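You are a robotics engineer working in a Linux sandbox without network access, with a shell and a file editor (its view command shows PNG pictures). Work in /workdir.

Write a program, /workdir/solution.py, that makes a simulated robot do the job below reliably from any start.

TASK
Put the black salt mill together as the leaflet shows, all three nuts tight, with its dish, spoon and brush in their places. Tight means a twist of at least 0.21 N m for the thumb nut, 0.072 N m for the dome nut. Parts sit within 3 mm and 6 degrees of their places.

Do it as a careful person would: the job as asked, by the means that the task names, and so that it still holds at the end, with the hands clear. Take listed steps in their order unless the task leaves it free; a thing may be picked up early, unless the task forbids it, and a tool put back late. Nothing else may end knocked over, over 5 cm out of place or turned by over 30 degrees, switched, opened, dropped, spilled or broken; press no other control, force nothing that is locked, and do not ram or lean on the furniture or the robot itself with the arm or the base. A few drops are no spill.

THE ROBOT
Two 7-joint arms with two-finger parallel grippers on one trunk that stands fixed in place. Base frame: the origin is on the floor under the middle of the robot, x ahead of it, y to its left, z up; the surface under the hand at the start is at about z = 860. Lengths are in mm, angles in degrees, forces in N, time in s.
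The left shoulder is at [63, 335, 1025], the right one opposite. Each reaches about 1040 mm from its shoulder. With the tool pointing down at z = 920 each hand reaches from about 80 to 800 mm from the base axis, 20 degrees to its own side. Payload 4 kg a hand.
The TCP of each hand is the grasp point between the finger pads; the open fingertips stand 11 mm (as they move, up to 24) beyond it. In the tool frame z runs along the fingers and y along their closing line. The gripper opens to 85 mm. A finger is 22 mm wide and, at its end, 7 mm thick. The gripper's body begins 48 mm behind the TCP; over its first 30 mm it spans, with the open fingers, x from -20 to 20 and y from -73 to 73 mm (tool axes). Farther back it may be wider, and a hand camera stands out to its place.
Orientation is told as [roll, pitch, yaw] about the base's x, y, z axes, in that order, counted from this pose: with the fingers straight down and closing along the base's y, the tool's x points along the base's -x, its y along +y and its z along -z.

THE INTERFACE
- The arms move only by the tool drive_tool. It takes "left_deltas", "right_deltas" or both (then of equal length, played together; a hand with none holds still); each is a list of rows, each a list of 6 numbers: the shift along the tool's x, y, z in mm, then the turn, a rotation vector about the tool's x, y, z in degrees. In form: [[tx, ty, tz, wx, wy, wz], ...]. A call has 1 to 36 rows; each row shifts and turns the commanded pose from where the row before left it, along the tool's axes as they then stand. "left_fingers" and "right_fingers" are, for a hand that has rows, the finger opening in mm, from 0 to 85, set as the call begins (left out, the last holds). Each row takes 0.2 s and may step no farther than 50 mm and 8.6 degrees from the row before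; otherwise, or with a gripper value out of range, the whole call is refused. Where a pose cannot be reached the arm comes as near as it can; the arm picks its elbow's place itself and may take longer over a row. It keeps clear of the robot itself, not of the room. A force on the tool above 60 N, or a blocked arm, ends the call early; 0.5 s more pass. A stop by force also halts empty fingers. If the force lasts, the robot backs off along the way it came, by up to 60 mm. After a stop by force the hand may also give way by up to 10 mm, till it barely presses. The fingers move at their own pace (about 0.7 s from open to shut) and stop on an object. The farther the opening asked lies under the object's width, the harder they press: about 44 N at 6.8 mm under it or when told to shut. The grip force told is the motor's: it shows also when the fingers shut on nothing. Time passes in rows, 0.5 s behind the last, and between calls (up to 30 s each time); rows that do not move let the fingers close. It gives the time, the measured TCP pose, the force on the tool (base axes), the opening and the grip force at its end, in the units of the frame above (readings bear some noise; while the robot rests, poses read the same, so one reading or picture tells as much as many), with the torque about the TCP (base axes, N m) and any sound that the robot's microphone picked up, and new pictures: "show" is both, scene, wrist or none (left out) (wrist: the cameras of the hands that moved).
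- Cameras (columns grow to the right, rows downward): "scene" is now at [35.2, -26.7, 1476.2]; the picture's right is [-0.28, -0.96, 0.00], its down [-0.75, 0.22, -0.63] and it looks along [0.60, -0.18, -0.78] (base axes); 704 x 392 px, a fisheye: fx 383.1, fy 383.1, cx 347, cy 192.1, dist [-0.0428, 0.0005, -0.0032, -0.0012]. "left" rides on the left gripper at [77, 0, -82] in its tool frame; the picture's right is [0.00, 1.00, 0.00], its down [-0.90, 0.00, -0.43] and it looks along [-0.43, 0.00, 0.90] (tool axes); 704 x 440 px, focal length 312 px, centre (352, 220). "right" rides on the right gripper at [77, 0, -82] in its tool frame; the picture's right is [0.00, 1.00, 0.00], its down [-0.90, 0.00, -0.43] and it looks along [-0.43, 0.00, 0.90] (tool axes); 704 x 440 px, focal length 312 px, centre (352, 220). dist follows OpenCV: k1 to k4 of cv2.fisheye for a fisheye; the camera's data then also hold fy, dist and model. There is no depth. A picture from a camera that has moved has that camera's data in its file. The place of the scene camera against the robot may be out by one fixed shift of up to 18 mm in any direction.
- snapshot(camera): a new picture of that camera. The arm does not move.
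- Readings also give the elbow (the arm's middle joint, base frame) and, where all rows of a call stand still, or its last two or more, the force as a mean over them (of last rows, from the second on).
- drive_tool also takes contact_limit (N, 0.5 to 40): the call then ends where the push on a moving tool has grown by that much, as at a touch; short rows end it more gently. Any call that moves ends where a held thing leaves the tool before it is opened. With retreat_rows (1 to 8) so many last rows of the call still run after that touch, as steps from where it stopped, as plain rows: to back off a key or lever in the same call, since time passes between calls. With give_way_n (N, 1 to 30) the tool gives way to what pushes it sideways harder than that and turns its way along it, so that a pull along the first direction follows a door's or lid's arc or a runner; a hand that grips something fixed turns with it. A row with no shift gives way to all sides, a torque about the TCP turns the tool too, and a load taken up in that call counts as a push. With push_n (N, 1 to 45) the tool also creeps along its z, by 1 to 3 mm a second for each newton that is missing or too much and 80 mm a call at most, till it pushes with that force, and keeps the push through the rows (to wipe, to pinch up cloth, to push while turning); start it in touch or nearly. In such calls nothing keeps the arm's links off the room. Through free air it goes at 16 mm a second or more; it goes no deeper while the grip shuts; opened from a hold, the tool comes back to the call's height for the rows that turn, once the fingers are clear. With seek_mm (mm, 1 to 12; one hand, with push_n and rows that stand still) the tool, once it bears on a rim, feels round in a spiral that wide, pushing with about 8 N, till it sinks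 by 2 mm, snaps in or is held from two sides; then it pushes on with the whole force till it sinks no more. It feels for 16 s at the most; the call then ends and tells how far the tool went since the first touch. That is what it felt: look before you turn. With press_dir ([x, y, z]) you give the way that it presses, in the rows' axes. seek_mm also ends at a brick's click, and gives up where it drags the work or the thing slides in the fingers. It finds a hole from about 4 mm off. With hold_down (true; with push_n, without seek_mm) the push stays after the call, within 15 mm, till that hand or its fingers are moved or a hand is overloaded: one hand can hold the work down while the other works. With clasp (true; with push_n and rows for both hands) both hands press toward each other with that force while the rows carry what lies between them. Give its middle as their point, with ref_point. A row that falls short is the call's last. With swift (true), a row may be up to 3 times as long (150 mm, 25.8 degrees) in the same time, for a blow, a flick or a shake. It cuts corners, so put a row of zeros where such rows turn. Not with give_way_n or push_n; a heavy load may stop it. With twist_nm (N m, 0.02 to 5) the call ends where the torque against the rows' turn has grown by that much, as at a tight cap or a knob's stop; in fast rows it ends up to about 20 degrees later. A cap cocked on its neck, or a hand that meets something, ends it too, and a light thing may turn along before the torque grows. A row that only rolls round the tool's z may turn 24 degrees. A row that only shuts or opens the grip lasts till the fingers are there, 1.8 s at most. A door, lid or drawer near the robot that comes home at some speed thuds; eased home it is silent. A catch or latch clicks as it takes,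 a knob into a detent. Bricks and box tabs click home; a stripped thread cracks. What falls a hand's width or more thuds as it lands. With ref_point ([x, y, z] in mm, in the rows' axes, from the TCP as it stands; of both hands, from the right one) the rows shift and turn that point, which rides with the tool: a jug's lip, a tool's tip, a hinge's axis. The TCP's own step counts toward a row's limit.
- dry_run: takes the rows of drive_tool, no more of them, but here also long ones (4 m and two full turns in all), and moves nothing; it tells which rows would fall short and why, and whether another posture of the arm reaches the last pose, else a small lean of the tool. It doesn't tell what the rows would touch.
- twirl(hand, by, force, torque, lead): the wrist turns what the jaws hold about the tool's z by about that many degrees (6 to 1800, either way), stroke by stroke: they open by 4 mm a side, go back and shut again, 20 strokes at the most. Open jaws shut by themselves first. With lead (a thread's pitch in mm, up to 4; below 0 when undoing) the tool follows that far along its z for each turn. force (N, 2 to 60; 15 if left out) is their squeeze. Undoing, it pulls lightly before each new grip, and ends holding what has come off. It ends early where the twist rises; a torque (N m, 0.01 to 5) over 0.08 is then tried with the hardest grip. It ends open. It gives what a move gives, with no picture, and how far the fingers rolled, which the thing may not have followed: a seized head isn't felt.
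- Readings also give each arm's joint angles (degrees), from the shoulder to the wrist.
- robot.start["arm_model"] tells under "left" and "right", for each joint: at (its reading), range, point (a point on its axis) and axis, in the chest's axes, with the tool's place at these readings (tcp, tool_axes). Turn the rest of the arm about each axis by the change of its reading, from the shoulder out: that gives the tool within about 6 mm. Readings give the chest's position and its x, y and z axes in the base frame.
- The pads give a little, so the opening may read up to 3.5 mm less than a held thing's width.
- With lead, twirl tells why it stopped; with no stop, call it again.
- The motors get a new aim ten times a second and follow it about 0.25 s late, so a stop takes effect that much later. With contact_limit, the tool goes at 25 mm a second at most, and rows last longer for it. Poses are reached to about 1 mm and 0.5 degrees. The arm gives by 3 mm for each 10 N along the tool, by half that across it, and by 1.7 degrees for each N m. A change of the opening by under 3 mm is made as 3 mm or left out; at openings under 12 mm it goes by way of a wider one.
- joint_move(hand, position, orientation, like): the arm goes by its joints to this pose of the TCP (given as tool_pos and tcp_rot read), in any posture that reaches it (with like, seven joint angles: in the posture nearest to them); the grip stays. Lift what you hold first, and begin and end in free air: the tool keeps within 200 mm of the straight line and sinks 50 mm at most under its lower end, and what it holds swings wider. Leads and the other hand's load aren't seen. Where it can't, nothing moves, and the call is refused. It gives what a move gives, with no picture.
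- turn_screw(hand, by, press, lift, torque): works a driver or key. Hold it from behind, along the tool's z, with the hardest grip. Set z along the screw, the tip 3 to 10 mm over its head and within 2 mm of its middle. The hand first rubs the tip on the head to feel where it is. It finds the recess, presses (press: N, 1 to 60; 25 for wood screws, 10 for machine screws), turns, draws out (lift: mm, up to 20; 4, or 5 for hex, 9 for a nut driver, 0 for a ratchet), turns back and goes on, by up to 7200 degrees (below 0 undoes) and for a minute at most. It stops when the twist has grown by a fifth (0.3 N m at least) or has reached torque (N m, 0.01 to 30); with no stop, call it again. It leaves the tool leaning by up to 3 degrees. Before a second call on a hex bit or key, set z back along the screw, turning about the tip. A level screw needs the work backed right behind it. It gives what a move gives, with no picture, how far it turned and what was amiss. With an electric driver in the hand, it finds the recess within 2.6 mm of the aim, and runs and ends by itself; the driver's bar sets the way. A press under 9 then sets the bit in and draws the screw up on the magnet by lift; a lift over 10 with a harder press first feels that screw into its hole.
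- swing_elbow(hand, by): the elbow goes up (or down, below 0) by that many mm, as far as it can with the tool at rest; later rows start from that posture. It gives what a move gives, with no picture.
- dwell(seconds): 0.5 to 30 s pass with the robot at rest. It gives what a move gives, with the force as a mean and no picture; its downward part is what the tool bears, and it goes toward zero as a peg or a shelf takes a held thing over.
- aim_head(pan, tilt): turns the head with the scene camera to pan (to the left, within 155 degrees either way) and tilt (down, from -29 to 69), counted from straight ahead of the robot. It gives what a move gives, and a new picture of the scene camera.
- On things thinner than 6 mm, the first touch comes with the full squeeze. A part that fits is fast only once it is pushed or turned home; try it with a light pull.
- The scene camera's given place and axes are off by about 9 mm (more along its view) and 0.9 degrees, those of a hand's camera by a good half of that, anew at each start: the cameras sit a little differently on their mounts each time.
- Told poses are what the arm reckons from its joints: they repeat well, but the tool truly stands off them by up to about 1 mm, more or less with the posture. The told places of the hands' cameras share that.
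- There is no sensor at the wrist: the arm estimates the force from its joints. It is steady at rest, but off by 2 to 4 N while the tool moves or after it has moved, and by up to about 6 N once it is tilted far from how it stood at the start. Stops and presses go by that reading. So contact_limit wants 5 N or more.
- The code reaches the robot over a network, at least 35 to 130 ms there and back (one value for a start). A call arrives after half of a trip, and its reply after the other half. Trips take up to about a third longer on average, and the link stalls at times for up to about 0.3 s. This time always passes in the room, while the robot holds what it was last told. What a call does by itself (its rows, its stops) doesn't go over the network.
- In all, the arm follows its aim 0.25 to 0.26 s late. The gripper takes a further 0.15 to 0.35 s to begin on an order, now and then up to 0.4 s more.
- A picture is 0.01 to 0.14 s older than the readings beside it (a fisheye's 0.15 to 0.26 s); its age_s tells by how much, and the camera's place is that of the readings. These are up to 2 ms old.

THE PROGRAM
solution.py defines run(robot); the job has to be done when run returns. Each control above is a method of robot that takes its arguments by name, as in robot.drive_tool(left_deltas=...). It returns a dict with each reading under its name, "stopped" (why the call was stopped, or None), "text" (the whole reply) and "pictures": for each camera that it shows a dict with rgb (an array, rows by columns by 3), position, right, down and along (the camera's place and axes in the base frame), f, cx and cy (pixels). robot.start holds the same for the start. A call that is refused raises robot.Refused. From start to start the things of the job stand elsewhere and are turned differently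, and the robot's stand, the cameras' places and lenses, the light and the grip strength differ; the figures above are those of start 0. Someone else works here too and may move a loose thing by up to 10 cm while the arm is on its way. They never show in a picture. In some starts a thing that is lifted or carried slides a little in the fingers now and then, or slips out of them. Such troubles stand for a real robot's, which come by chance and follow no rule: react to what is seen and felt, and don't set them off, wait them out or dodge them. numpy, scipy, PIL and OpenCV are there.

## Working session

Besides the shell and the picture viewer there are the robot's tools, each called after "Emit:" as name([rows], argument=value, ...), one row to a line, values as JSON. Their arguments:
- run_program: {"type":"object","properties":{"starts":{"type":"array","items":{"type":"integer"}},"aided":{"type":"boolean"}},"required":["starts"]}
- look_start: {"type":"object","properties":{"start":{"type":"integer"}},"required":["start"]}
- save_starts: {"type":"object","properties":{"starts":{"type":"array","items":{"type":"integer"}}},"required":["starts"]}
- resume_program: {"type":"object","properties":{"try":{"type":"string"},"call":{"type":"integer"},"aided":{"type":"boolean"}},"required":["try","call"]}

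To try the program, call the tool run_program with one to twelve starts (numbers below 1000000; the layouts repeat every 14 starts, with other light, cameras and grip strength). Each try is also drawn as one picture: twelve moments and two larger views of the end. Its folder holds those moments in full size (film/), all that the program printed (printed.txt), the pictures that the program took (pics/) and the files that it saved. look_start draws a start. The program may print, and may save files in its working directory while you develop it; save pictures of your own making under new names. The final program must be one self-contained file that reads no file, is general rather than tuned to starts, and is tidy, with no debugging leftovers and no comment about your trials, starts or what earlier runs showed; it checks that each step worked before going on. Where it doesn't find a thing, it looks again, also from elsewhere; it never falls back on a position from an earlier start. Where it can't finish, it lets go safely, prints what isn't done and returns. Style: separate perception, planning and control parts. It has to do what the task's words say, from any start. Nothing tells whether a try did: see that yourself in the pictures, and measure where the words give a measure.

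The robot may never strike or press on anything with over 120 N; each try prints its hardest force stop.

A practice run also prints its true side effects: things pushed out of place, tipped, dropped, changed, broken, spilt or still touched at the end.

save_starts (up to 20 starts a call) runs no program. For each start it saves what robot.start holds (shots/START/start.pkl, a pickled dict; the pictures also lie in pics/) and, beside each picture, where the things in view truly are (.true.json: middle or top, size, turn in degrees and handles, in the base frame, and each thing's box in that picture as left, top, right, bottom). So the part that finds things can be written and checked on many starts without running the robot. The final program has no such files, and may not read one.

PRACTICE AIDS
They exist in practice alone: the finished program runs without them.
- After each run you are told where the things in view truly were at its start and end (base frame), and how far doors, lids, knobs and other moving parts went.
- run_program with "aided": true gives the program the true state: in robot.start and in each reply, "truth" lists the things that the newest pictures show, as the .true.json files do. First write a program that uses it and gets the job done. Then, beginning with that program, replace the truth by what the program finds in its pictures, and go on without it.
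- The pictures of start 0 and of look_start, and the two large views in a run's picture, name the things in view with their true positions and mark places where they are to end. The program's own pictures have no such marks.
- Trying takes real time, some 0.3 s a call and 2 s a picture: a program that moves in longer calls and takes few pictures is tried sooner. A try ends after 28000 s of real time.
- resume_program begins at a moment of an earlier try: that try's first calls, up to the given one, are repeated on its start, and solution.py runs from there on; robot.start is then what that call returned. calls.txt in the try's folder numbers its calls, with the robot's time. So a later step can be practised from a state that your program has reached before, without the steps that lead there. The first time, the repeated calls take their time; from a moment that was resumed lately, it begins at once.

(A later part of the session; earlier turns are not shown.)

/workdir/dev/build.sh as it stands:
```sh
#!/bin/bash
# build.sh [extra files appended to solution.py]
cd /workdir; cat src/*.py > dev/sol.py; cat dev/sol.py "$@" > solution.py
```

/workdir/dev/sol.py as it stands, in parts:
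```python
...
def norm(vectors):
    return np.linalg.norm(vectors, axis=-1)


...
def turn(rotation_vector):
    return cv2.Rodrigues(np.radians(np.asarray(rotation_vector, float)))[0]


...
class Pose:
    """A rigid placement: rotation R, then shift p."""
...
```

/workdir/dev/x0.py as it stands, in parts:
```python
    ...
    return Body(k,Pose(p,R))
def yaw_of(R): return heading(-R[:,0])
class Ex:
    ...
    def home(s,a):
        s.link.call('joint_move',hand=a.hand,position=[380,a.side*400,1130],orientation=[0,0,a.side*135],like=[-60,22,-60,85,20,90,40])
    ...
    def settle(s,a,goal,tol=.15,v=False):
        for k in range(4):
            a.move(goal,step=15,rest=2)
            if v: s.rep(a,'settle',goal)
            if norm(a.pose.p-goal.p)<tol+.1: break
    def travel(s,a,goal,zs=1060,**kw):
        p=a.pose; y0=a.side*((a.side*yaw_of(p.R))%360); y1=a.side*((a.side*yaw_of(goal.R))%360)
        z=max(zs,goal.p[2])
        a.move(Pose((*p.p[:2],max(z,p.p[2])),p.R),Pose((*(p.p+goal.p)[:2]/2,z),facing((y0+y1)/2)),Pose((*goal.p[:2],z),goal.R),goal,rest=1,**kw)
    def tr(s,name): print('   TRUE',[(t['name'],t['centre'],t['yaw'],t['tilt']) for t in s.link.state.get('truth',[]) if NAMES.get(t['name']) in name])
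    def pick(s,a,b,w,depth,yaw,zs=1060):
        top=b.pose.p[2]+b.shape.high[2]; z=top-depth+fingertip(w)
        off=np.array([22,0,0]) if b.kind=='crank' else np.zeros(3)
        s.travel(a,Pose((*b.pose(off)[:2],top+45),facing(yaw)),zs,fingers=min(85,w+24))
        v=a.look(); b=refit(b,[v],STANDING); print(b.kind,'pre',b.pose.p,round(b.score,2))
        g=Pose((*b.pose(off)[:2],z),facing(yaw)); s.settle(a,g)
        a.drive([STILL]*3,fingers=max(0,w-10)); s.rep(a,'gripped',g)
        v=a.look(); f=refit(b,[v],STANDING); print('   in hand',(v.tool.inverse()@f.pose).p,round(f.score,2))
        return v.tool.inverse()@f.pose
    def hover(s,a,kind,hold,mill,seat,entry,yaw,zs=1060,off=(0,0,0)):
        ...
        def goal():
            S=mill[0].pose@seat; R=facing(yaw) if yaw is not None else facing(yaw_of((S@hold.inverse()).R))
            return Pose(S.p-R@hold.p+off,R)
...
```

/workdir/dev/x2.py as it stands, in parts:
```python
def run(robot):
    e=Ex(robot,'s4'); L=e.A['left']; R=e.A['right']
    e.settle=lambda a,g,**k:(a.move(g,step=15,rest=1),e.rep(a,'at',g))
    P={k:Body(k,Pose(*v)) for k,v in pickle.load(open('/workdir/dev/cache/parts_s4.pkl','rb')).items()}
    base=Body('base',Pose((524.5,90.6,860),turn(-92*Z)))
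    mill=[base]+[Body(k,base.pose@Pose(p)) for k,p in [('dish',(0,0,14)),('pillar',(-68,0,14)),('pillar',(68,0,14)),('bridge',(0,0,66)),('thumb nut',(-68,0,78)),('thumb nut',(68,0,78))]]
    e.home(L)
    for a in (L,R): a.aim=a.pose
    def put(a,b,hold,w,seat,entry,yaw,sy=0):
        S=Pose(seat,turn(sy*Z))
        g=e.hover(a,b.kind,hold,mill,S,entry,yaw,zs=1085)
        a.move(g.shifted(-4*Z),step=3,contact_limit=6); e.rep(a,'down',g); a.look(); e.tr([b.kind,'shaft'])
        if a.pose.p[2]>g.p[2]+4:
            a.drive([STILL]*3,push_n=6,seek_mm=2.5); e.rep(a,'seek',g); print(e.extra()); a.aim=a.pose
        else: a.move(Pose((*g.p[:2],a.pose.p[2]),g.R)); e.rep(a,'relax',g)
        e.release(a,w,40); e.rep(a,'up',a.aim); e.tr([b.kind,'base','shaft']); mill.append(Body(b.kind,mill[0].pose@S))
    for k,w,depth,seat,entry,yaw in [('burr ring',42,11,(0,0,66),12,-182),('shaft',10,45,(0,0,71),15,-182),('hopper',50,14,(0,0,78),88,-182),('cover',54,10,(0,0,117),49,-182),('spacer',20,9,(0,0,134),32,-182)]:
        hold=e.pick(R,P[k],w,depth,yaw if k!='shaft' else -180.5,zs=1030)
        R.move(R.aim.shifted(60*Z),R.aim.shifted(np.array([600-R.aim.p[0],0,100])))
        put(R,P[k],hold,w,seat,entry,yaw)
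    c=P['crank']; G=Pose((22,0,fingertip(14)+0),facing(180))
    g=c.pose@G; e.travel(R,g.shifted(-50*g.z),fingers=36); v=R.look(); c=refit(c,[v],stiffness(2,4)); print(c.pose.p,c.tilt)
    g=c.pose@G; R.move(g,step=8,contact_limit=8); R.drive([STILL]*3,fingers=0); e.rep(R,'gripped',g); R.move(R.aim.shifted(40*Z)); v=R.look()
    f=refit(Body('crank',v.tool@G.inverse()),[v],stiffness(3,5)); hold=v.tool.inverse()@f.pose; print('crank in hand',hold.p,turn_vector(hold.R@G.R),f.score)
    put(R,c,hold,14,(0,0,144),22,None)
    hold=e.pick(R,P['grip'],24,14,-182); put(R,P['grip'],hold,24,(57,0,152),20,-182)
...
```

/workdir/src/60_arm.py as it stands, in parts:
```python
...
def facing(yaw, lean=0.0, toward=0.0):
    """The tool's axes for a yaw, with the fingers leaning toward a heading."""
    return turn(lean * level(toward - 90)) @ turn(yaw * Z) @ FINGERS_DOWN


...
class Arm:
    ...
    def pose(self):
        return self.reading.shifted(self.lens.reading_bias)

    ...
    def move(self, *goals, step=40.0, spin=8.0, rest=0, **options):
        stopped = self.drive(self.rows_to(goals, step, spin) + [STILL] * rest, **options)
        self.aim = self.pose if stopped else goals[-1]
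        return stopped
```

```bash
cd /workdir && cut -c1-250 runs/009_start4/log.txt | head -40
```

```text
burr ring pre [ 755.59 -169.25  877.08] 0.71
   at t 736.0 p [ 710.4  -197.08  996.81] ('err', array([-45.19, -27.83,  88.21]), array([0. , 0. , 5.6])) F [-0.4  0.7  0.9] T [0.06, -0.17, 0.0] w 66.4 0.1 q7 -14.4 None
   gripped t 737.8 p [ 710.4  -196.98  996.71] ('err', array([-45.19, -27.73,  88.11]), array([0. , 0. , 5.6])) F [-0.5  0.9  0.9] T [0.02, -0.19, 0.01] w 32.5 0.0 q7 -14.4 None
   in hand [ 46.75 -24.81 119.87] 0.66
   mill moved [-2.07  1.55 -0.14] [ 0.06  0.07 -0.56] 0.36
   in hand [ 48.13 -22.12 119.89] 0.19 free [ 47.37 -24.29 137.11] [ 0.    0.06 -1.  ] 0.37
   at t 741.8 p [ 706.1  -193.58 1025.01] ('err', array([ 232.47, -265.23,  -35.75]), array([ 0.1, -0.2,  5.6])) F [-0.1  1.1  0.6] T [-0.1, -0.03, -0.11] w 32.5 0.0 q7 -12.4 None
   mill moved [-0.97  0.48 -0.21] [0.09 0.05 0.16] 0.35
   in hand [ 51.13 -19.51 119.99] 0.26 free [ 49.97 -20.6  130.98] [ 0.04  0.05 -1.  ] 0.4
   at t 742.9 p [ 702.2  -190.78 1024.91] ('err', array([ 232.39, -265.53,  -35.74]), array([ 0.1, -0.2,  5.6])) F [ 1.9 -0.1  0.5] T [0.24, 0.31, -0.07] w 32.5 0.1 q7 -13.5 None
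   down t 744.9 p [ 702.4  -191.38 1006.31] ('err', array([ 232.59, -266.13,  -39.34]), array([ 0.1, -0.2,  5.6])) F [0.3 0.4 1.9] T [0.03, 0.01, 0.08] w 32.5 0.0 q7 -15.0 None
   TRUE [('burr ring', [757.0, -169.0, 888.0], -32.0, 0), ('burr shaft', [720.0, -296.0, 913.0], -91.0, 0)]
   relax t 745.9 p [ 703.   -190.88  972.21] ('err', array([ 233.19, -265.63,  -73.44]), array([ 0.11, -0.4 ,  5.6 ])) F [-0.7  1.6  2. ] T [-0.17, -0.11, -0.08] w 32.5 0.0 q7 -17.0 None
   up t 749.0 p [ 744.5  -231.38  971.01] ('err', array([ 41.9, -40.6, -39.9]), array([ 0.13, -0.49,  0.7 ])) F [-1.  -0.4  0.7] T [0.16, -0.15, 0.01] w 56.4 0.1 q7 -5.0 None
   TRUE [('mill base', [534.0, 90.0, 908.0], -92.0, 0), ('burr ring', [757.0, -169.0, 888.0], -32.0, 0), ('burr shaft', [720.0, -296.0, 913.0], -91.0, 0)]
shaft pre [ 717.74 -296.13  865.93] 0.26
   at t 752.6 p [ 745.7  -234.28  907.21] ('err', array([ 27.96,  61.85, -33.34]), array([ 0.23, -0.89,  5.2 ])) F [-0.3  0.7  1.2] T [0.12, -0.08, -0.03] w 34.4 0.1 q7 -9.7 None
   gripped t 754.4 p [ 745.7  -234.18  907.01] ('err', array([ 27.96,  61.95, -33.54]), array([ 0.23, -0.89,  5.2 ])) F [-0.3  0.6  1.1] T [0.13, -0.08, -0.01] w 0.0 27.9 q7 -9.7 None
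   in hand [-32.66  59.43  40.56] 0.28
   mill moved [ 0.93 -1.65 -0.73] [-0.07  0.32 -0.08] 0.47
   in hand [-33.32  57.39  40.56] 0.07 free [-34.91  58.92  42.22] [ 0.08  0.   -1.  ] 0.06
   at t 763.0 p [ 577.1    78.32 1040.11] ('err', array([ 18.86, -68.76,  51.62]), array([ 0.23, -0.99,  7.2 ])) F [0.7 1.2 1.4] T [-0.02, -0.08, 0.04] w 0.0 28.6 q7 -36.3 None
   mill moved [-0.51  0.12 -0.31] [-0.06  0.12  0.05] 0.47
   in hand [-29.73  54.86  40.64] 0.14 free [-32.69  56.55  43.14] [ 0.05 -0.   -1.  ] 0.13
   at t 764.2 p [ 573.4    75.02 1039.21] ('err', array([ 19.19, -69.85,  50.95]), array([ 0.23, -0.99,  7.2 ])) F [0.8 1.2 1.3] T [0.05, 0.01, 0.05] w 0.0 28.5 q7 -37.6 None
   down t 766.4 p [ 573.4    75.02 1017.11] ('err', array([ 19.19, -69.85,  46.85]), array([ 0.23, -0.99,  7.2 ])) F [-0.6  0.2  2.1] T [0.15, -0.12, 0.08] w 0.0 28.1 q7 -39.3 None
   TRUE []
   seek t 779.1 p [574.6   75.52 937.41] ('err', array([ 20.39, -69.35, -32.85]), array([ 0.23, -0.99,  7.2 ])) F [-0.8  0.7  1.9] T [0.08, -0.01, 0.18] w 0.0 27.8 q7 -42.4 None
["right joints allow a turn about the tool's z of: [140.0, -230.0]"]
   up t 781.9 p [574.4   75.62 976.71] ('err', array([-0.2,  0.1, -0.7]), array([0., 0., 0.])) F [1.7 0.6 0.7] T [-0.06, 0.05, -0.1] w 24.0 0.1 q7 -40.9 None
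   TRUE [('mill base', [534.0, 90.0, 908.0], -92.0, 0)]
hopper pre [ 676.39 -127.3   877.24] 0.55
   at t 786.4 p [ 675.3  -127.38  929.41] ('err', array([-1.09, -0.08, -0.34]), array([ 0.01,  0.2 , -0.4 ])) F [-0.5  1.2  2.7] T [0.11, -0.11, 0.01] w 74.0 0.1 q7 -29.7 None
   gripped t 788.0 p [ 675.3  -127.28  929.71] ('err', array([-1.09,  0.02, -0.04]), array([ 0.01,  0.2 , -0.4 ])) F [-0.7  1.3  3.7] T [0.05, -0.12, 0.01] w 49.6 31.4 q7 -29.7 None
   in hand [ 0.93  0.17 52.53] 0.52
   mill moved [ 0.79 -0.35  0.08] [ 0.03 -0.36  0.07] 0.5
   in hand [ 0.88  0.2  52.32] 0.53 free [ 0.93  0.17 52.24] [ 0.01 -0.   -1.  ] 0.53
   at t 793.7 p [ 522.1    91.52 1079.81] ('err', array([ 0.03,  0.6 , -0.22]), array([ 0. ,  0.1, -0.3])) F [1.6 1.2 1.2] T [0.03, 0.3, 0.03] w 49.6 32.1 q7 -48.9 None
   mill moved [ 0.4   0.15 -0.16] [-0.   -0.13 -0.02] 0.51
   in hand [ 0.88  0.17 52.28] 0.52 free [ 0.89  0.16 52.27] [ 0.01 -0.   -1.  ] 0.52
```

View /workdir/runs/009_start4/film.png

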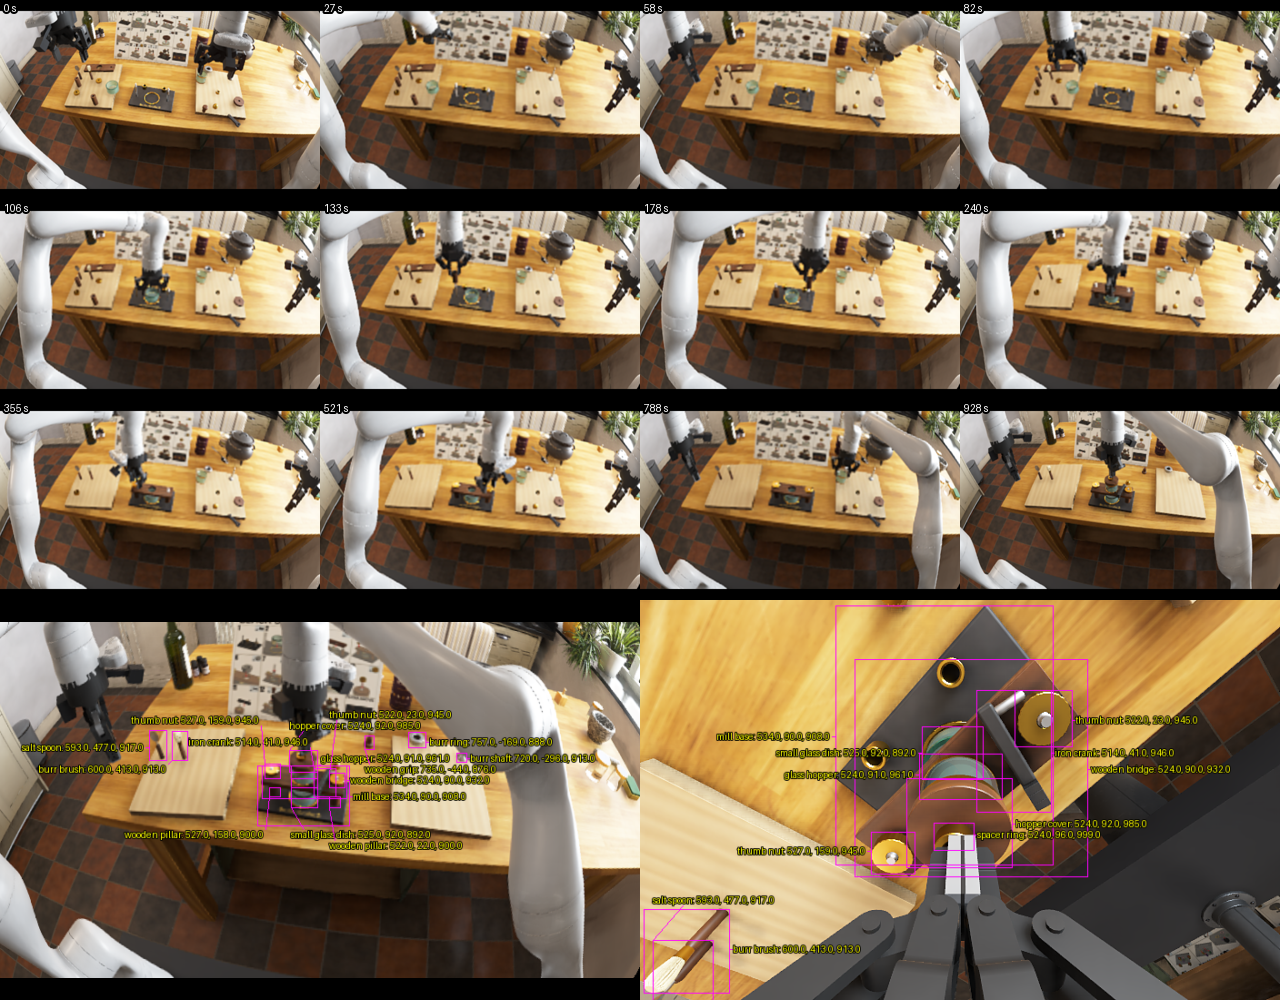

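```bash
cd /workdir && python - <<'E'
s=open('src/60_arm.py').read()
s=s.replace('''        self.aim = self.pose if stopped else goals[-1]
''','''        self.aim = self.pose if stopped or norm(self.pose.p - goals[-1].p) > 3 else goals[-1]
''')
open('src/60_arm.py','w').write(s)
s=open('dev/x0.py').read()
s=s.replace("def yaw_of(R)","LEAN=[0]\ndef fac(yaw): return facing(yaw)@turn(LEAN[0]*Y)\ndef yaw_of(R)")
s=s.replace("s.travel(a,Pose((*b.pose(off)[:2],top+45),facing(yaw)),zs,fingers=min(85,w+24))","back=-fac(yaw)[:,2]*[1,1,0]*15; s.travel(a,Pose((*b.pose(off)[:2],top+45)+back,fac(yaw)),zs,fingers=min(85,w+24))")
s=s.replace("g=Pose((*b.pose(off)[:2],z),facing(yaw)); s.settle(a,g)","g=Pose((*b.pose(off)[:2],z)+back,fac(yaw)); s.settle(a,g)")
s=s.replace("R=facing(yaw) if yaw","R=fac(yaw) if yaw").replace("facing((y0+y1)/2)","fac((y0+y1)/2)")
open('dev/x0.py','w').write(s)
s=open('dev/x2.py').read()
s=s.replace("        hold=e.pick(R,P[k]","        LEAN[0]=18 if k in('burr ring','shaft') else 0\n        hold=e.pick(R,P[k]")
s=s.replace("    e.home(L)\n","    e.home(L); print(robot.dry_run(right_deltas=[[100,0,0,0,0,0],[900,0,0,0,0,0],[-900,0,0,0,0,0],[0,0,0,0,0,170],[0,0,0,0,0,170]])); print(robot.dry_run(right_deltas=[[10,0,0,0,0,0]])); print({k:v for k,v in robot.start.items() if k not in('pictures','truth','text')})\n")
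open('dev/x2.py','w').write(s)
E
dev/build.sh dev/x0.py dev/x2.py; grep -n -i -A12 "^grip pre" runs/009_start4/log.txt | cut -c1-260
```

```text
91:grip pre [ 489.64 -138.79  878.03] 0.59
92-   at t 881.3 p [ 489.6  -139.68  921.91] ('err', array([-0.04, -0.89,  0.68]), array([0. , 0. , 0.1])) F [0.6 1.5 1.5] T [-0.14, 0.08, 0.24] w 48.0 0.1 q7 -36.5 None
93-   gripped t 882.9 p [ 489.6  -139.68  922.11] ('err', array([-0.04, -0.89,  0.88]), array([0. , 0. , 0.1])) F [0.6 1.4 1.9] T [-0.14, 0.06, 0.25] w 24.0 31.8 q7 -36.5 None
94-   in hand [-0.03  0.04 44.15] 0.51
95-   mill moved [-0.3  -0.21  0.19] [-0.45 -0.05 -0.08] 0.46
96-   in hand [-0.11  0.08 44.08] 0.39 free [ 0.53  0.02 42.32] [ 0.05  0.   -1.  ] 0.47
97-   at t 887.4 p [ 520.4    34.32 1078.81] ('err', array([-0.1 , -0.59,  0.98]), array([0. , 0. , 0.1])) F [-0.4  1.4  1.1] T [-0.2, -0.01, 0.03] w 24.0 32.3 q7 -46.5 None
98-   mill moved [-0.04 -0.12  0.1 ] [-0.06  0.09  0.05] 0.45
99-   in hand [-0.14  0.06 43.98] 0.41 free [ 0.67  0.01 42.09] [ 0.05  0.   -1.  ] 0.49
100-   at t 888.6 p [ 521.4    34.62 1078.01] ('err', array([ 0.64, -0.3 ,  0.11]), array([-0.1,  0.1,  0.1])) F [ 1.  -0.4  2. ] T [0.03, 0.15, 0.09] w 24.0 31.7 q7 -46.4 None
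101-   down t 891.2 p [ 521.6    34.12 1051.71] ('err', array([ 0.84, -0.8 , -3.19]), array([0. , 0. , 0.1])) F [-0.3  1.1  2. ] T [-0.06, -0.09, 0.05] w 24.0 31.7 q7 -47.1 None
102-   TRUE [('wooden grip', [523.0, 34.0, 1024.0], 66.0, 0)]
103-   relax t 892.1 p [ 521.5    34.32 1051.91] ('err', array([ 0.74, -0.6 , -2.99]), array([0. , 0. , 0.1])) F [-0.3  1.2  2. ] T [-0.06, -0.11, 0.04] w 24.0 32.5 q7 -47.1 None
```

Emit:
resume_program(try="008_start4", call=218, aided=true)

```text
start 4: the program ran to its end; ended at 974 s after 139 calls; force stops 0; side effects: none; picture: runs/010_start4/film.png
truly, at the start (base frame, mm): mill base middle [534.0, 90.0, 908.0], turned -92.0 degrees; small glass dish middle [544.0, 277.0, 895.0], turned -166.0 degrees; wooden pillar middle [545.0, 464.0, 904.0], turned 33.0 degrees; wooden pillar middle [454.0, 331.0, 904.0], turned 81.0 degrees; wooden bridge middle [680.0, 402.0, 884.0], turned -83.0 degrees; burr ring middle [757.0, -169.0, 888.0], turned -32.0 degrees; burr shaft middle [720.0, -296.0, 913.0], turned -91.0 degrees; glass hopper middle [677.0, -127.0, 901.0], turned -133.0 degrees; hopper cover middle [562.0, -313.0, 886.0], turned -116.0 degrees; spacer ring middle [608.0, -210.0, 883.0], turned 57.0 degrees; iron crank middle [458.0, -278.0, 884.0], turned 55.0 degrees; wooden grip middle [491.0, -139.0, 894.0], turned 66.0 degrees; salt spoon middle [593.0, 477.0, 917.0], turned -83.0 degrees; burr brush middle [600.0, 413.0, 913.0], turned -83.0 degrees; thumb nut middle [583.0, 365.0, 885.0], turned -85.0 degrees; thumb nut middle [492.0, 450.0, 885.0], turned 174.0 degrees
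truly, at the end (base frame, mm): mill base middle [534.0, 90.0, 908.0], turned -92.0 degrees; small glass dish middle [525.0, 92.0, 892.0], turned -166.0 degrees; wooden pillar middle [527.0, 158.0, 900.0], turned 19.0 degrees; wooden pillar middle [522.0, 22.0, 900.0], turned 91.0 degrees; wooden bridge middle [524.0, 90.0, 932.0], turned -93.0 degrees; burr ring middle [525.0, 90.0, 937.0], turned -27.0 degrees; glass hopper middle [525.0, 91.0, 961.0], turned -130.0 degrees; hopper cover middle [525.0, 90.0, 985.0], turned -95.0 degrees; spacer ring middle [525.0, 90.0, 999.0], turned 74.0 degrees; iron crank middle [520.0, 62.0, 1017.0], turned -102.0 degrees; wooden grip middle [514.0, 32.0, 1027.0], turned 58.0 degrees; salt spoon middle [593.0, 477.0, 917.0], turned -83.0 degrees; burr brush middle [600.0, 413.0, 913.0], turned -83.0 degrees; thumb nut middle [527.0, 159.0, 945.0], turned -101.0 degrees; thumb nut middle [522.0, 23.0, 945.0], turned 156.0 degrees; dome nut middle [525.0, 90.0, 1029.0], turned 84.0 degrees
```

```bash
cd /workdir; head -3 runs/010_start4/log.txt | cut -c1-3500; tail -n +4 runs/010_start4/log.txt | grep -v "^   at t\|mill moved" | sed 's/array//g; s/; the commanded.*//' | cut -c1-250
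```

```text
{'stopped': None, 'text': 'right hand would fall short: row 2, 3, 5 (row 2: joint 6 at its end (1 is at the shoulder); short by 644.0 mm and 0.0 degrees; another posture of the arm reaches the last pose)', 'right hand would fall short': 'row 2, 3, 5 (row 2: joint 6 at its end (1 is at the shoulder); short by 644.0 mm and 0.0 degrees; another posture of the arm reaches the last pose)', 'truth': [{'name': 'mill base', 'centre': [534.0, 90.0, 908.0], 'size': [190.0, 118.0, 96.0], 'yaw': -92.0, 'tilt': 0, 'foot_top_z': [860.0, 956.0]}, {'name': 'small glass dish', 'centre': [525.0, 92.0, 892.0], 'size': [58.0, 58.0, 35.0], 'yaw': -166.0, 'tilt': 0, 'foot_top_z': [874.0, 909.0]}, {'name': 'wooden pillar', 'centre': [527.0, 158.0, 900.0], 'size': [23.0, 22.0, 52.0], 'yaw': 19.0, 'tilt': 0, 'foot_top_z': [874.0, 926.0]}, {'name': 'wooden pillar', 'centre': [522.0, 22.0, 900.0], 'size': [23.0, 22.0, 52.0], 'yaw': 91.0, 'tilt': 0, 'foot_top_z': [874.0, 926.0]}, {'name': 'wooden bridge', 'centre': [524.0, 90.0, 932.0], 'size': [170.0, 54.0, 12.0], 'yaw': -93.0, 'tilt': 0, 'foot_top_z': [926.0, 938.0]}, {'name': 'burr ring', 'centre': [757.0, -169.0, 888.0], 'size': [42.0, 41.0, 20.0], 'yaw': -32.0, 'tilt': 0, 'foot_top_z': [878.0, 898.0]}, {'name': 'burr shaft', 'centre': [720.0, -296.0, 913.0], 'size': [29.0, 29.0, 95.0], 'yaw': -91.0, 'tilt': 0, 'foot_top_z': [866.0, 961.0]}, {'name': 'glass hopper', 'centre': [677.0, -127.0, 901.0], 'size': [50.0, 49.0, 46.0], 'yaw': -133.0, 'tilt': 0, 'foot_top_z': [878.0, 924.0]}, {'name': 'hopper cover', 'centre': [562.0, -313.0, 886.0], 'size': [54.0, 53.0, 17.0], 'yaw': -116.0, 'tilt': 0, 'foot_top_z': [878.0, 895.0]}, {'name': 'iron crank', 'centre': [458.0, -278.0, 884.0], 'size': [73.0, 18.0, 28.0], 'yaw': 55.0, 'tilt': 22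, 'foot_top_z': [860.0, 908.0]}, {'name': 'wooden grip', 'centre': [491.0, -139.0, 894.0], 'size': [24.0, 24.0, 33.0], 'yaw': 66.0, 'tilt': 0, 'foot_top_z': [878.0, 911.0]}, {'name': 'salt spoon', 'centre': [593.0, 477.0, 917.0], 'size': [25.0, 12.0, 106.0], 'yaw': -83.0, 'tilt': 0, 'foot_top_z': [864.0, 970.0]}, {'name': 'burr brush', 'centre': [600.0, 413.0, 913.0], 'size': [18.0, 18.0, 99.0], 'yaw': -83.0, 'tilt': 0, 'foot_top_z': [864.0, 963.0]}, {'name': 'thumb nut', 'centre': [527.0, 159.0, 945.0], 'size': [30.0, 30.0, 14.0], 'yaw': -101.0, 'tilt': 0, 'foot_top_z': [938.0, 952.0]}, {'name': 'thumb nut', 'centre': [522.0, 23.0, 945.0], 'size': [30.0, 30.0, 14.0], 'yaw': 156.0, 'tilt': 0, 'foot_top_z': [938.0, 952.0]}, {'name': 'dome nut', 'centre': [519.0, -191.0, 888.0], 'size': [22.0, 22.0, 20.0], 'yaw': -106.0, 'tilt': 0, 'foot_top_z': [878.0, 897.0]}], 'pictures': {}}
{'stopped': None, 'text': 'every row is in reach', 'every row is in reach': '', 'truth': [{'name': 'mill base', 'centre': [534.0, 90.0, 908.0], 'size': [190.0, 118.0, 96.0], 'yaw': -92.0, 'tilt': 0, 'foot_top_z': [860.0, 956.0]}, {'name': 'small glass dish', 'centre': [525.0, 92.0, 892.0], 'size': [58.0, 58.0, 35.0], 'yaw': -166.0, 'tilt': 0, 'foot_top_z': [874.0, 909.0]}, {'name': 'wooden pillar', 'centre': [527.0, 158.0, 900.0], 'size': [23.0, 22.0, 52.0], 'yaw': 19.0, 'tilt': 0, 'foot_top_z': [874.0, 926.0]}, {'name': 'wooden pillar', 'centre': [522.0, 22.0, 900.0], 'size': [23.0, 22.0, 52.0], 'yaw': 91.0, 'tilt': 0, 'foot_top_z': [874.0, 926.0]}, {'name': 'wooden bridge', 'centre': [524.0, 90.0, 932.0], 'size': [170.0, 54.0, 12.0], 'yaw': -93.0, 'tilt': 0, 'foot_top_z': [926.0, 938.0]}, {'name': 'burr ring', 'centre': [757.0, -169.0, 888.0], 'size': [42.0, 41.0, 20.0], 'yaw': -32.0, 'tilt': 0,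 'foot_top_z': [878.0, 898.0]}, {'name': 'burr shaft', 'centre': [720.0, -296.0, 913.0], 'size': [29.0, 29.0, 95.0], 'yaw': -91.0, 'tilt': 0, 'foot_top_z': [866.0, 961.0]}, {'name': 'glass hopper', 'centre': [677.0, -127.0, 901.0], 'size': [50.0, 49.0, 46.0], 'yaw': -133.0, 'tilt': 0, 'foot_top_z': [878.0, 924.0]}, {'name': 'hopper cover', 'centre': [562.0, -313.0, 886.0], 'size': [54.0, 53.0, 17.0], 'yaw': -116.0, 'tilt': 0, 'foot_top_z': [878.0, 895.0]}, {'name': 'iron crank', 'centre': [458.0, -278.0, 884.0], 'size': [73.0, 18.0, 28.0], 'yaw': 55.0, 'tilt': 22, 'foot_top_z': [860.0, 908.0]}, {'name': 'wooden grip', 'centre': [491.0, -139.0, 894.0], 'size': [24.0, 24.0, 33.0], 'yaw': 66.0, 'tilt': 0, 'foot_top_z': [878.0, 911.0]}, {'name': 'salt spoon', 'centre': [593.0, 477.0, 917.0], 'size': [25.0, 12.0, 106.0], 'yaw': -83.0, 'tilt': 0, 'foot_top_z': [864.0, 970.0]}, {'name': 'burr brush', 'centre': [600.0, 413.0, 913.0], 'size': [18.0, 18.0, 99.0], 'yaw': -83.0, 'tilt': 0, 'foot_top_z': [864.0, 963.0]}, {'name': 'thumb nut', 'centre': [527.0, 159.0, 945.0], 'size': [30.0, 30.0, 14.0], 'yaw': -101.0, 'tilt': 0, 'foot_top_z': [938.0, 952.0]}, {'name': 'thumb nut', 'centre': [522.0, 23.0, 945.0], 'size': [30.0, 30.0, 14.0], 'yaw': 156.0, 'tilt': 0, 'foot_top_z': [938.0, 952.0]}, {'name': 'dome nut', 'centre': [519.0, -191.0, 888.0], 'size': [22.0, 22.0, 20.0], 'yaw': -106.0, 'tilt': 0, 'foot_top_z': [878.0, 897.0]}], 'pictures': {}}
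{'stopped': None, 'clock': 725.1, 'left_tool_pos': [522.4, 24.5, 1018.4], 'left_tcp_rot': [0.8, 0.4, 76.1], 'left_wrist_force': [0.4, 1.5, -0.9], 'left_wrist_torque': [-0.33, 0.14, 0.09], 'left_opening': 43.6, 'left_finger_force': 0.0, 'left_joint angles': [22.0, 37.7, -23.0, 60.7, 13.2, 84.5, 61.9], 'left_elbow': [299.0, 240.3, 1359.0], 'right_tool_pos': [380.1, -400.0, 1130.3], 'right_tcp_rot': [-0.2, 0.1, -135.0], 'right_wrist_force': [0.6, 0.1, 0.1], 'right_wrist_torque': [-0.01, 0.02, -0.02], 'right_opening': 85.2, 'right_finger_force': 0.1, 'right_joint angles': [-70.8, 7.2, -65.3, 87.7, 6.3, 89.4, 50.5], 'right_elbow': [67.1, -377.0, 1443.0], 'chest position': [0.0, -0.0, 1024.7], 'chest axes': [[1.0, 0.0, 0.0], [0.0, 1.0, 0.0], [0.0, 0.0, 1.0]], 'head pan, tilt': [8.9, 51.0], 'taken': '', 'arm_model': {'left': {'at': [115.43, -25.96, 66.14, 77.99, 25.4, 111.14, 138.05], 'range': [[-175.0, 175.0], [-126.0, 126.0], [-175.0, 175.0], [2.0, 145.0], [-175.0, 175.0], [-117.0, 117.0], [-175.0, 175.0]], 'point': [[60.0, 330.0, -128.4], [64.9, 327.7, 0.0], [110.2, 408.1, 189.1], [145.1, 487.7, 380.8], [285.2, 354.2, 458.5], [358.7, 288.1, 496.7], [358.5, 287.9, 329.2]], 'axis': [[0.0, 0.0, -1.0], [0.9031, -0.4294, 0.0], [0.188, 0.3954, 0.8991], [0.7184, 0.5688, -0.4004], [0.6942, -0.6231, 0.3603], [0.6681, 0.7441, -0.0003], [-0.0005, 0.0, -1.0]], 'slides': [False, False, False, False, False, False, False], 'tcp': [358.4, 287.9, 187.2], 'tool_axes': [[-1.0, -0.0005, 0.0005], [-0.0005, 1.0, 0.0], [-0.0005, 0.0, -1.0]]}, 'right': {'at': [13.54, 19.21, -23.68, 68.62, 7.61, 93.66, 144.43], 'range': [[-175.0, 175.0], [-126.0, 126.0], [-175.0, 175.0], [2.0, 145.0], [-175.0, 175.0], [-117.0, 117.0], [-175.0, 175.0]], 'point': [[60.0, -330.0, -128.4], [61.3, -335.2, 0.0], [130.1, -325.2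, 198.7], [193.6, -303.9, 398.2], [359.2, -177.9, 412.3], [445.1, -116.3, 419.0], [444.9, -116.1, 251.6]], 'axis': [[0.0, 0.0, 1.0], [-0.2341, 0.9722, 0.0], [-0.3199, -0.077, -0.9443], [-0.5831, 0.8016, 0.1322], [-0.812, -0.5802, -0.0636], [-0.5814, 0.8136, 0.0001], [0.0002, 0.0001, 1.0]], 'slides': [False, False, False, False, False, False, False], 'tcp': [444.9, -116.1, 109.5], 'tool_axes': [[-1.0, 0.0003, 0.0002], [0.0003, 1.0, -0.0001], [-0.0002, -0.0001, -1.0]]}}}
burr ring pre [ 756.5  -169.35  876.92] 0.59
   gripped t 738.5 p [ 752.1  -169.18  909.31] ('err', ([0.24, 0.01, 0.71]), ([ 0.19, -0.11, -0.14])) F [1.5 0.  0.1] T [-0.02, 0.13, -0.04] w 41.2 31.9 q7 -35.3 None
   in hand [-6.21  0.21 32.28] 0.54
   in hand [-6.42  0.1  32.36] 0.55 free [-7.37 -0.04 32.89] [ 0.35  0.01 -0.94] 0.57
   in hand [-6.62  0.01 32.41] 0.59 free [-7.21 -0.05 32.8 ] [ 0.34  0.01 -0.94] 0.6
   down t 748.5 p [520.4   90.92 968.01] ('err', ([ 0.7 , -0.26, 10.52]), ([ 0., -0., -0.])) F [1.  1.5 1.2] T [-0.19, 0.34, -0.08] w 41.2 31.5 q7 -71.3 stopped in row 5 (right hand): the force on the tool changed by as much as was asked
   TRUE [('burr ring', [525.0, 91.0, 947.0], -31.0, 1), ('burr shaft', [720.0, -296.0, 913.0], -91.0, 0)]
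   seek t 757.0 p [520.2   89.32 963.21] ('err', ([ 0.5 , -1.86,  5.72]), ([0.48, 0.18, 0.25])) F [0.5 1.2 2.1] T [0.08, 0.21, 0.1] w 41.2 31.7 q7 -70.9 stopped in row 3 (right hand): it sank and bears again, or is held from two sides
["right joints allow a turn about the tool's z of: [160.0, -260.0]", 'the right tool went since the first touch: [-0.1, -1.7, -5.0]', 'stopped in row 3 (right hand): it sank and bears again, or is held from two sides
   up t 759.8 p [ 520.1    89.12 1003.41] ('err', ([-0.1, -0.2,  0.2]), ([0., 0., 0.])) F [0.6 1.6 0.2] T [-0.16, -0.07, -0.29] w 56.4 0.0 q7 -68.0 None
   TRUE [('mill base', [534.0, 90.0, 908.0], -92.0, 0), ('burr ring', [525.0, 89.0, 937.0], -28.0, 0), ('burr shaft', [720.0, -296.0, 913.0], -91.0, 0)]
shaft pre [ 719.6  -295.52  865.93] 0.35
   gripped t 767.4 p [ 715.4  -295.38  939.81] ('err', ([ 0.44,  0.1 , -0.74]), ([-0.09,  0.2 , -0.03])) F [2.1 0.3 2.4] T [0.11, 0.26, 0.03] w 10.0 37.9 q7 -24.1 None
   in hand [-17.9   -0.06  71.75] 0.4
   in hand [-18.98   0.22  71.47] 0.55 free [-19.57   0.25  72.39] [ 0.32 -0.   -0.95] 0.56
   in hand [-19.11   0.24  71.46] 0.56 free [-19.58   0.3   72.72] [ 0.31 -0.   -0.95] 0.57
   down t 777.8 p [ 519.9    90.32 1004.61] ('err', ([ 0.32, -0.89,  1.  ]), ([0.1 , 0.1 , 0.23])) F [0.5 0.4 2. ] T [0.01, 0.08, 0.15] w 10.0 38.0 q7 -69.2 stopped in row 8 (right hand): the force on the tool changed by as much as was asked
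   TRUE [('burr shaft', [525.0, 90.0, 978.0], -92.0, 0)]
   relax t 778.7 p [ 520.     91.12 1004.81] ('err', ([ 0.42, -0.09,  1.2 ]), ([ 0.01,  0.2 , -0.2 ])) F [1.2 0.9 2.2] T [-0.18, 0.14, 0.05] w 10.0 37.9 q7 -69.6 None
   up t 781.5 p [ 520.1    91.72 1045.01] ('err', ([0.1, 0.6, 0.2]), ([0., 0., 0.])) F [ 0.7  0.7 -1.6] T [-0.09, -0.09, -0.23] w 24.0 0.0 q7 -66.4 None
   TRUE [('mill base', [534.0, 90.0, 908.0], -92.0, 0), ('burr shaft', [525.0, 91.0, 978.0], -92.0, 0)]
hopper pre [ 676.14 -127.44  877.2 ] 0.55
   gripped t 789.0 p [ 676.3  -127.38  930.41] ('err', ([0.16, 0.06, 0.66]), ([ 0.1, -0. , -0.2])) F [ 0.4 -0.3  1.1] T [0.26, 0.12, -0.05] w 49.6 31.9 q7 -32.9 None
   in hand [-0.26  0.16 53.28] 0.52
   in hand [-0.42  0.1  53.12] 0.53 free [-0.39  0.11 53.07] [ 0.02 -0.   -1.  ] 0.53
   in hand [-0.37  0.11 53.09] 0.54 free [-0.36  0.1  53.08] [ 0.02 -0.   -1.  ] 0.54
   down t 803.1 p [523.1   91.42 990.41] ('err', ([-0.15,  0.44,  0.72]), ([-0. , -0.1, -0.2])) F [1.2 0.3 3.1] T [0.03, 0.14, 0.2] w 49.6 32.9 q7 -57.0 stopped in row 32 (right hand): the force on the tool changed by as much as was asked
   TRUE [('burr shaft', [525.0, 91.0, 978.0], -92.0, 0), ('glass hopper', [524.0, 91.0, 961.0], -133.0, 0)]
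   relax t 804.1 p [523.3   90.72 990.51] ('err', ([ 0.05, -0.26,  0.82]), ([ 0.1, -0. , -0.2])) F [0.2 0.9 2.1] T [0.0, 0.0, 0.19] w 49.6 32.5 q7 -56.9 None
   up t 806.9 p [ 524.1    91.32 1030.21] ('err', ([ 0.5,  0.1, -0.2]), ([0., 0., 0.])) F [0.1 0.2 0.7] T [0.02, -0.06, -0.15] w 64.3 0.0 q7 -54.4 None
   TRUE [('mill base', [534.0, 90.0, 908.0], -92.0, 0), ('burr shaft', [525.0, 91.0, 978.0], -92.0, 0), ('glass hopper', [525.0, 90.0, 961.0], -133.0, 0)]
cover pre [ 560.5  -312.22  877.04] 0.57
   gripped t 814.7 p [ 560.4  -311.98  905.21] ('err', ([-0.1 ,  0.24,  0.19]), ([ 0.1, -0. ,  0.1])) F [0.5 0.7 2.3] T [0.1, 0.04, 0.17] w 54.0 31.0 q7 -25.7 None
   in hand [-0.47  0.11 28.75] 0.63
   in hand [-0.58  0.12 28.8 ] 0.59 free [-0.74  0.1  28.97] [ 0.  0. -1.] 0.58
   in hand [-0.59  0.12 28.81] 0.6 free [-0.77  0.07 28.99] [ 0.01  0.01 -1.  ] 0.6
   down t 827.2 p [ 524.3    91.32 1004.01] ('err', ([ 0.29,  0.44, -0.8 ]), ([0. , 0. , 0.1])) F [-0.5  0.4  3.6] T [-0.05, 0.02, 0.03] w 54.0 31.3 q7 -55.8 stopped in row 19 (right hand): the force on the tool changed by as much as was asked
   TRUE [('burr shaft', [525.0, 91.0, 979.0], -92.0, 1), ('hopper cover', [526.0, 91.0, 985.0], -116.0, 0)]
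   relax t 828.1 p [ 524.3    91.32 1004.01] ('err', ([ 0.29,  0.44, -0.8 ]), ([0. , 0. , 0.1])) F [-0.5  0.4  3.4] T [-0.05, 0.01, 0.03] w 54.0 31.3 q7 -55.8 None
   up t 830.9 p [ 524.8    91.52 1043.61] ('err', ([ 0.5,  0.2, -0.4]), ([0., 0., 0.])) F [0.1 1.2 2. ] T [0.02, -0.13, -0.11] w 68.0 0.0 q7 -53.3 None
   TRUE [('mill base', [534.0, 90.0, 908.0], -92.0, 0), ('burr shaft', [525.0, 91.0, 978.0], -92.0, 0), ('hopper cover', [525.0, 91.0, 985.0], -116.0, 0)]
spacer pre [ 606.44 -209.72  877.74] 0.53
   gripped t 838.3 p [ 606.3  -209.88  903.81] ('err', ([-0.13, -0.16,  0.6 ]), ([0. , 0. , 0.1])) F [0.2 1.2 1.8] T [-0.09, 0.13, 0.02] w 20.0 34.0 q7 -34.3 None
   in hand [-0.08  0.06 26.17] 0.44
   in hand [-0.15  0.08 26.24] 0.45 free [-1.63 -0.01 27.81] [ 0.07  0.01 -1.  ] 0.58
   in hand [-0.15  0.04 26.31] 0.43 free [-1.67  0.03 27.85] [ 0.07  0.   -1.  ] 0.54
   down t 849.1 p [ 523.6    90.62 1019.81] ('err', ([-0.02,  0.3 ,  0.8 ]), ([0. , 0. , 0.1])) F [0.3 0.7 2.6] T [-0.15, 0.05, 0.2] w 20.0 33.6 q7 -55.0 stopped in row 14 (right hand): the force on the tool changed by as much as was asked
   TRUE [('burr shaft', [524.0, 90.0, 978.0], -88.0, 0), ('spacer ring', [525.0, 91.0, 999.0], 57.0, 0)]
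   relax t 850.0 p [ 523.4    90.82 1019.81] ('err', ([-0.22,  0.5 ,  0.8 ]), ([0. , 0. , 0.1])) F [0.1 0.9 2.1] T [-0.18, 0.04, 0.18] w 20.0 34.7 q7 -55.0 None
   up t 852.8 p [ 522.9    91.62 1059.41] ('err', ([-0.5,  0.8, -0.5]), ([0., 0., 0.])) F [1.6 1.  0. ] T [0.06, 0.22, -0.01] w 33.5 0.2 q7 -52.8 None
   TRUE [('mill base', [534.0, 90.0, 908.0], -92.0, 0), ('burr shaft', [524.0, 90.0, 978.0], -88.0, 0), ('spacer ring', [525.0, 91.0, 999.0], 57.0, 0)]
[ 447.66 -301.32  861.9 ] 23.89849605668667
   gripped t 862.3 p [ 448.   -282.68  891.71] ('err', ([-2.44, -0.06,  2.77]), ([ 0.06, -0.12, -0.08])) F [0.3 0.2 1.5] T [0.08, 0.17, 0.14] w 18.0 38.1 q7 -11.8 None
crank in hand [-21.03  -0.92  26.75] [ 1.92 -0.18 -0.98] 0.43787673594947324
   in hand [-20.95  -0.58  26.72] 0.45 free [-27.17   0.65  32.41] [ 0.06 -0.03 -1.  ] 0.4
   in hand [-20.97  -0.62  26.7 ] 0.45 free [-27.2    0.64  32.45] [ 0.06 -0.03 -1.  ] 0.4
   down t 874.2 p [ 521.8    70.22 1037.81] ('err', ([0.32, 0.47, 8.63]), ([-0.19,  0.11, -0.11])) F [-0.2  1.9 -1.1] T [-0.22, -0.05, 0.05] w 18.0 38.3 q7 -139.6 stopped in row 9 (right hand): the force on the tool changed by as much as was asked
   TRUE [('burr shaft', [524.0, 90.0, 978.0], -88.0, 0), ('iron crank', [523.0, 61.0, 1026.0], -93.0, 3)]
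   seek t 892.3 p [ 521.8    72.22 1028.61] ('err', ([ 0.32,  2.47, -0.57]), ([-0.02, -0.3 , -0.11])) F [-0.6 -3.6  6.2] T [-0.03, -0.33, 0.05] w 18.0 37.8 q7 -139.3 None
["right joints allow a turn about the tool's z of: [40.0, -330.0]", 'the right tool went since the first touch: [-0.3, 2.4, -0.1]']
   up t 895.5 p [ 520.8    73.42 1064.91] ('err', ([0., 0., 0.]), ([0., 0., 0.])) F [ 0.8  0.8 -0.3] T [-0.11, 0.0, -0.04] w 28.1 0.0 q7 -138.1 None
   TRUE [('mill base', [534.0, 90.0, 908.0], -92.0, 0), ('burr shaft', [524.0, 91.0, 978.0], -93.0, 0), ('iron crank', [523.0, 63.0, 1017.0], -93.0, 4)]
grip pre [ 489.89 -138.65  878.04] 0.59
   gripped t 903.6 p [ 489.9  -139.28  922.11] ('err', ([ 0.01, -0.63,  0.88]), ([ 0.01,  0.2 , -0.1 ])) F [-0.5  0.1  3.3] T [0.02, -0.17, 0.21] w 24.0 32.5 q7 -42.8 None
   in hand [ 0.18  0.06 43.97] 0.49
   in hand [ 0.07  0.19 43.9 ] 0.37 free [ 0.6   0.18 42.21] [ 0.05 -0.   -1.  ] 0.43
   in hand [ 0.09  0.18 43.83] 0.38 free [ 0.63  0.2  42.38] [ 0.04 -0.   -1.  ] 0.42
   down t 911.5 p [ 520.6    32.82 1066.51] ('err', ([ 0.04, -1.23, 12.18]), ([-0.09,  0.2 , -0.1 ])) F [ 0.4 -2.   2.4] T [0.02, 0.06, 0.09] w 24.0 31.9 q7 -50.4 stopped in row 7 (right hand): the force on the tool changed by as much as was asked
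   TRUE [('burr shaft', [525.0, 91.0, 978.0], -93.0, 0), ('wooden grip', [522.0, 32.0, 1039.0], 66.0, 0)]
   seek t 928.8 p [ 520.6    31.52 1059.31] ('err', ([ 0.04, -2.53,  4.98]), ([ 0.3 , -0.11, -0.3 ])) F [ 1.9 -2.   7. ] T [0.2, 0.13, 0.02] w 24.0 31.5 q7 -50.3 None
["right joints allow a turn about the tool's z of: [140.0, -240.0]", 'the right tool went since the first touch: [-0.8, -1.3, -6.3]']
   up t 932.5 p [ 519.5    32.62 1096.21] ('err', ([0., 0., 0.]), ([0., 0., 0.])) F [-0.5 -0.1 -0.1] T [0.22, -0.14, -0.12] w 38.4 0.1 q7 -49.6 None
   TRUE [('mill base', [534.0, 90.0, 908.0], -92.0, 0), ('burr shaft', [525.0, 91.0, 978.0], -93.0, 0), ('wooden grip', [522.0, 32.0, 1027.0], 67.0, 5)]
dome nut pre [ 518.12 -190.83  877.84] 0.54
   gripped t 939.1 p [ 517.6  -191.08  904.11] ('err', ([-0.52, -0.25,  0.41]), ([-0.1,  0. , -0.1])) F [ 1.6 -0.1  2.3] T [0.26, 0.14, 0.16] w 21.2 31.0 q7 -35.4 None
   in hand [ 0.08 -0.08 26.4 ] 0.49
   in hand [ 0.08  0.04 26.55] 0.52 free [-1.31  0.06 28.4 ] [-0. -0. -1.] 0.63
   in hand [ 0.04  0.04 26.7 ] 0.56 free [-1.22  0.01 28.22] [ 0.02  0.   -1.  ] 0.65
   down t 948.8 p [ 523.9    89.92 1045.61] ('err', ([0.38, 0.18, 6.65]), ([-0.1,  0.1, -0. ])) F [0.1 1.  2.3] T [-0.05, -0.02, 0.07] w 21.2 31.2 q7 -137.5 stopped in row 10 (right hand): the force on the tool changed by as much as was asked
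   TRUE [('burr shaft', [525.0, 90.0, 978.0], -93.0, 0), ('iron crank', [524.0, 61.0, 1017.0], -93.0, 5)]
   twirl t 960.4 p [ 524.1    89.62 1045.81] ('err', ([ 0.58, -0.12,  6.85]), ([-0. ,  0.2,  5.2])) F [-1.3  0.8  1.4] T [-0.05, -0.15, -0.07] w 32.8 0.1 q7 -130.3 None
['fingers rolled: 40.0', 'strokes: 1']
   TRUE [('burr shaft', [525.0, 90.0, 978.0], -95.0, 0), ('iron crank', [523.0, 62.0, 1017.0], -95.0, 5), ('wooden grip', [521.0, 32.0, 1027.0], 65.0, 5)]
   twirl t 973.5 p [ 524.4    88.92 1045.81] ('err', ([ 0.88, -0.82,  6.85]), ([-0.06,  0.3 , 25.9 ])) F [0.6 1.2 0.4] T [-0.13, 0.09, -0.07] w 32.8 0.0 q7 -110.0 None
['fingers rolled: 40.0', 'strokes: 2']
   TRUE [('burr shaft', [525.0, 90.0, 978.0], -102.0, 0), ('iron crank', [520.0, 62.0, 1017.0], -102.0, 4), ('wooden grip', [514.0, 32.0, 1027.0], 58.0, 4)]
```

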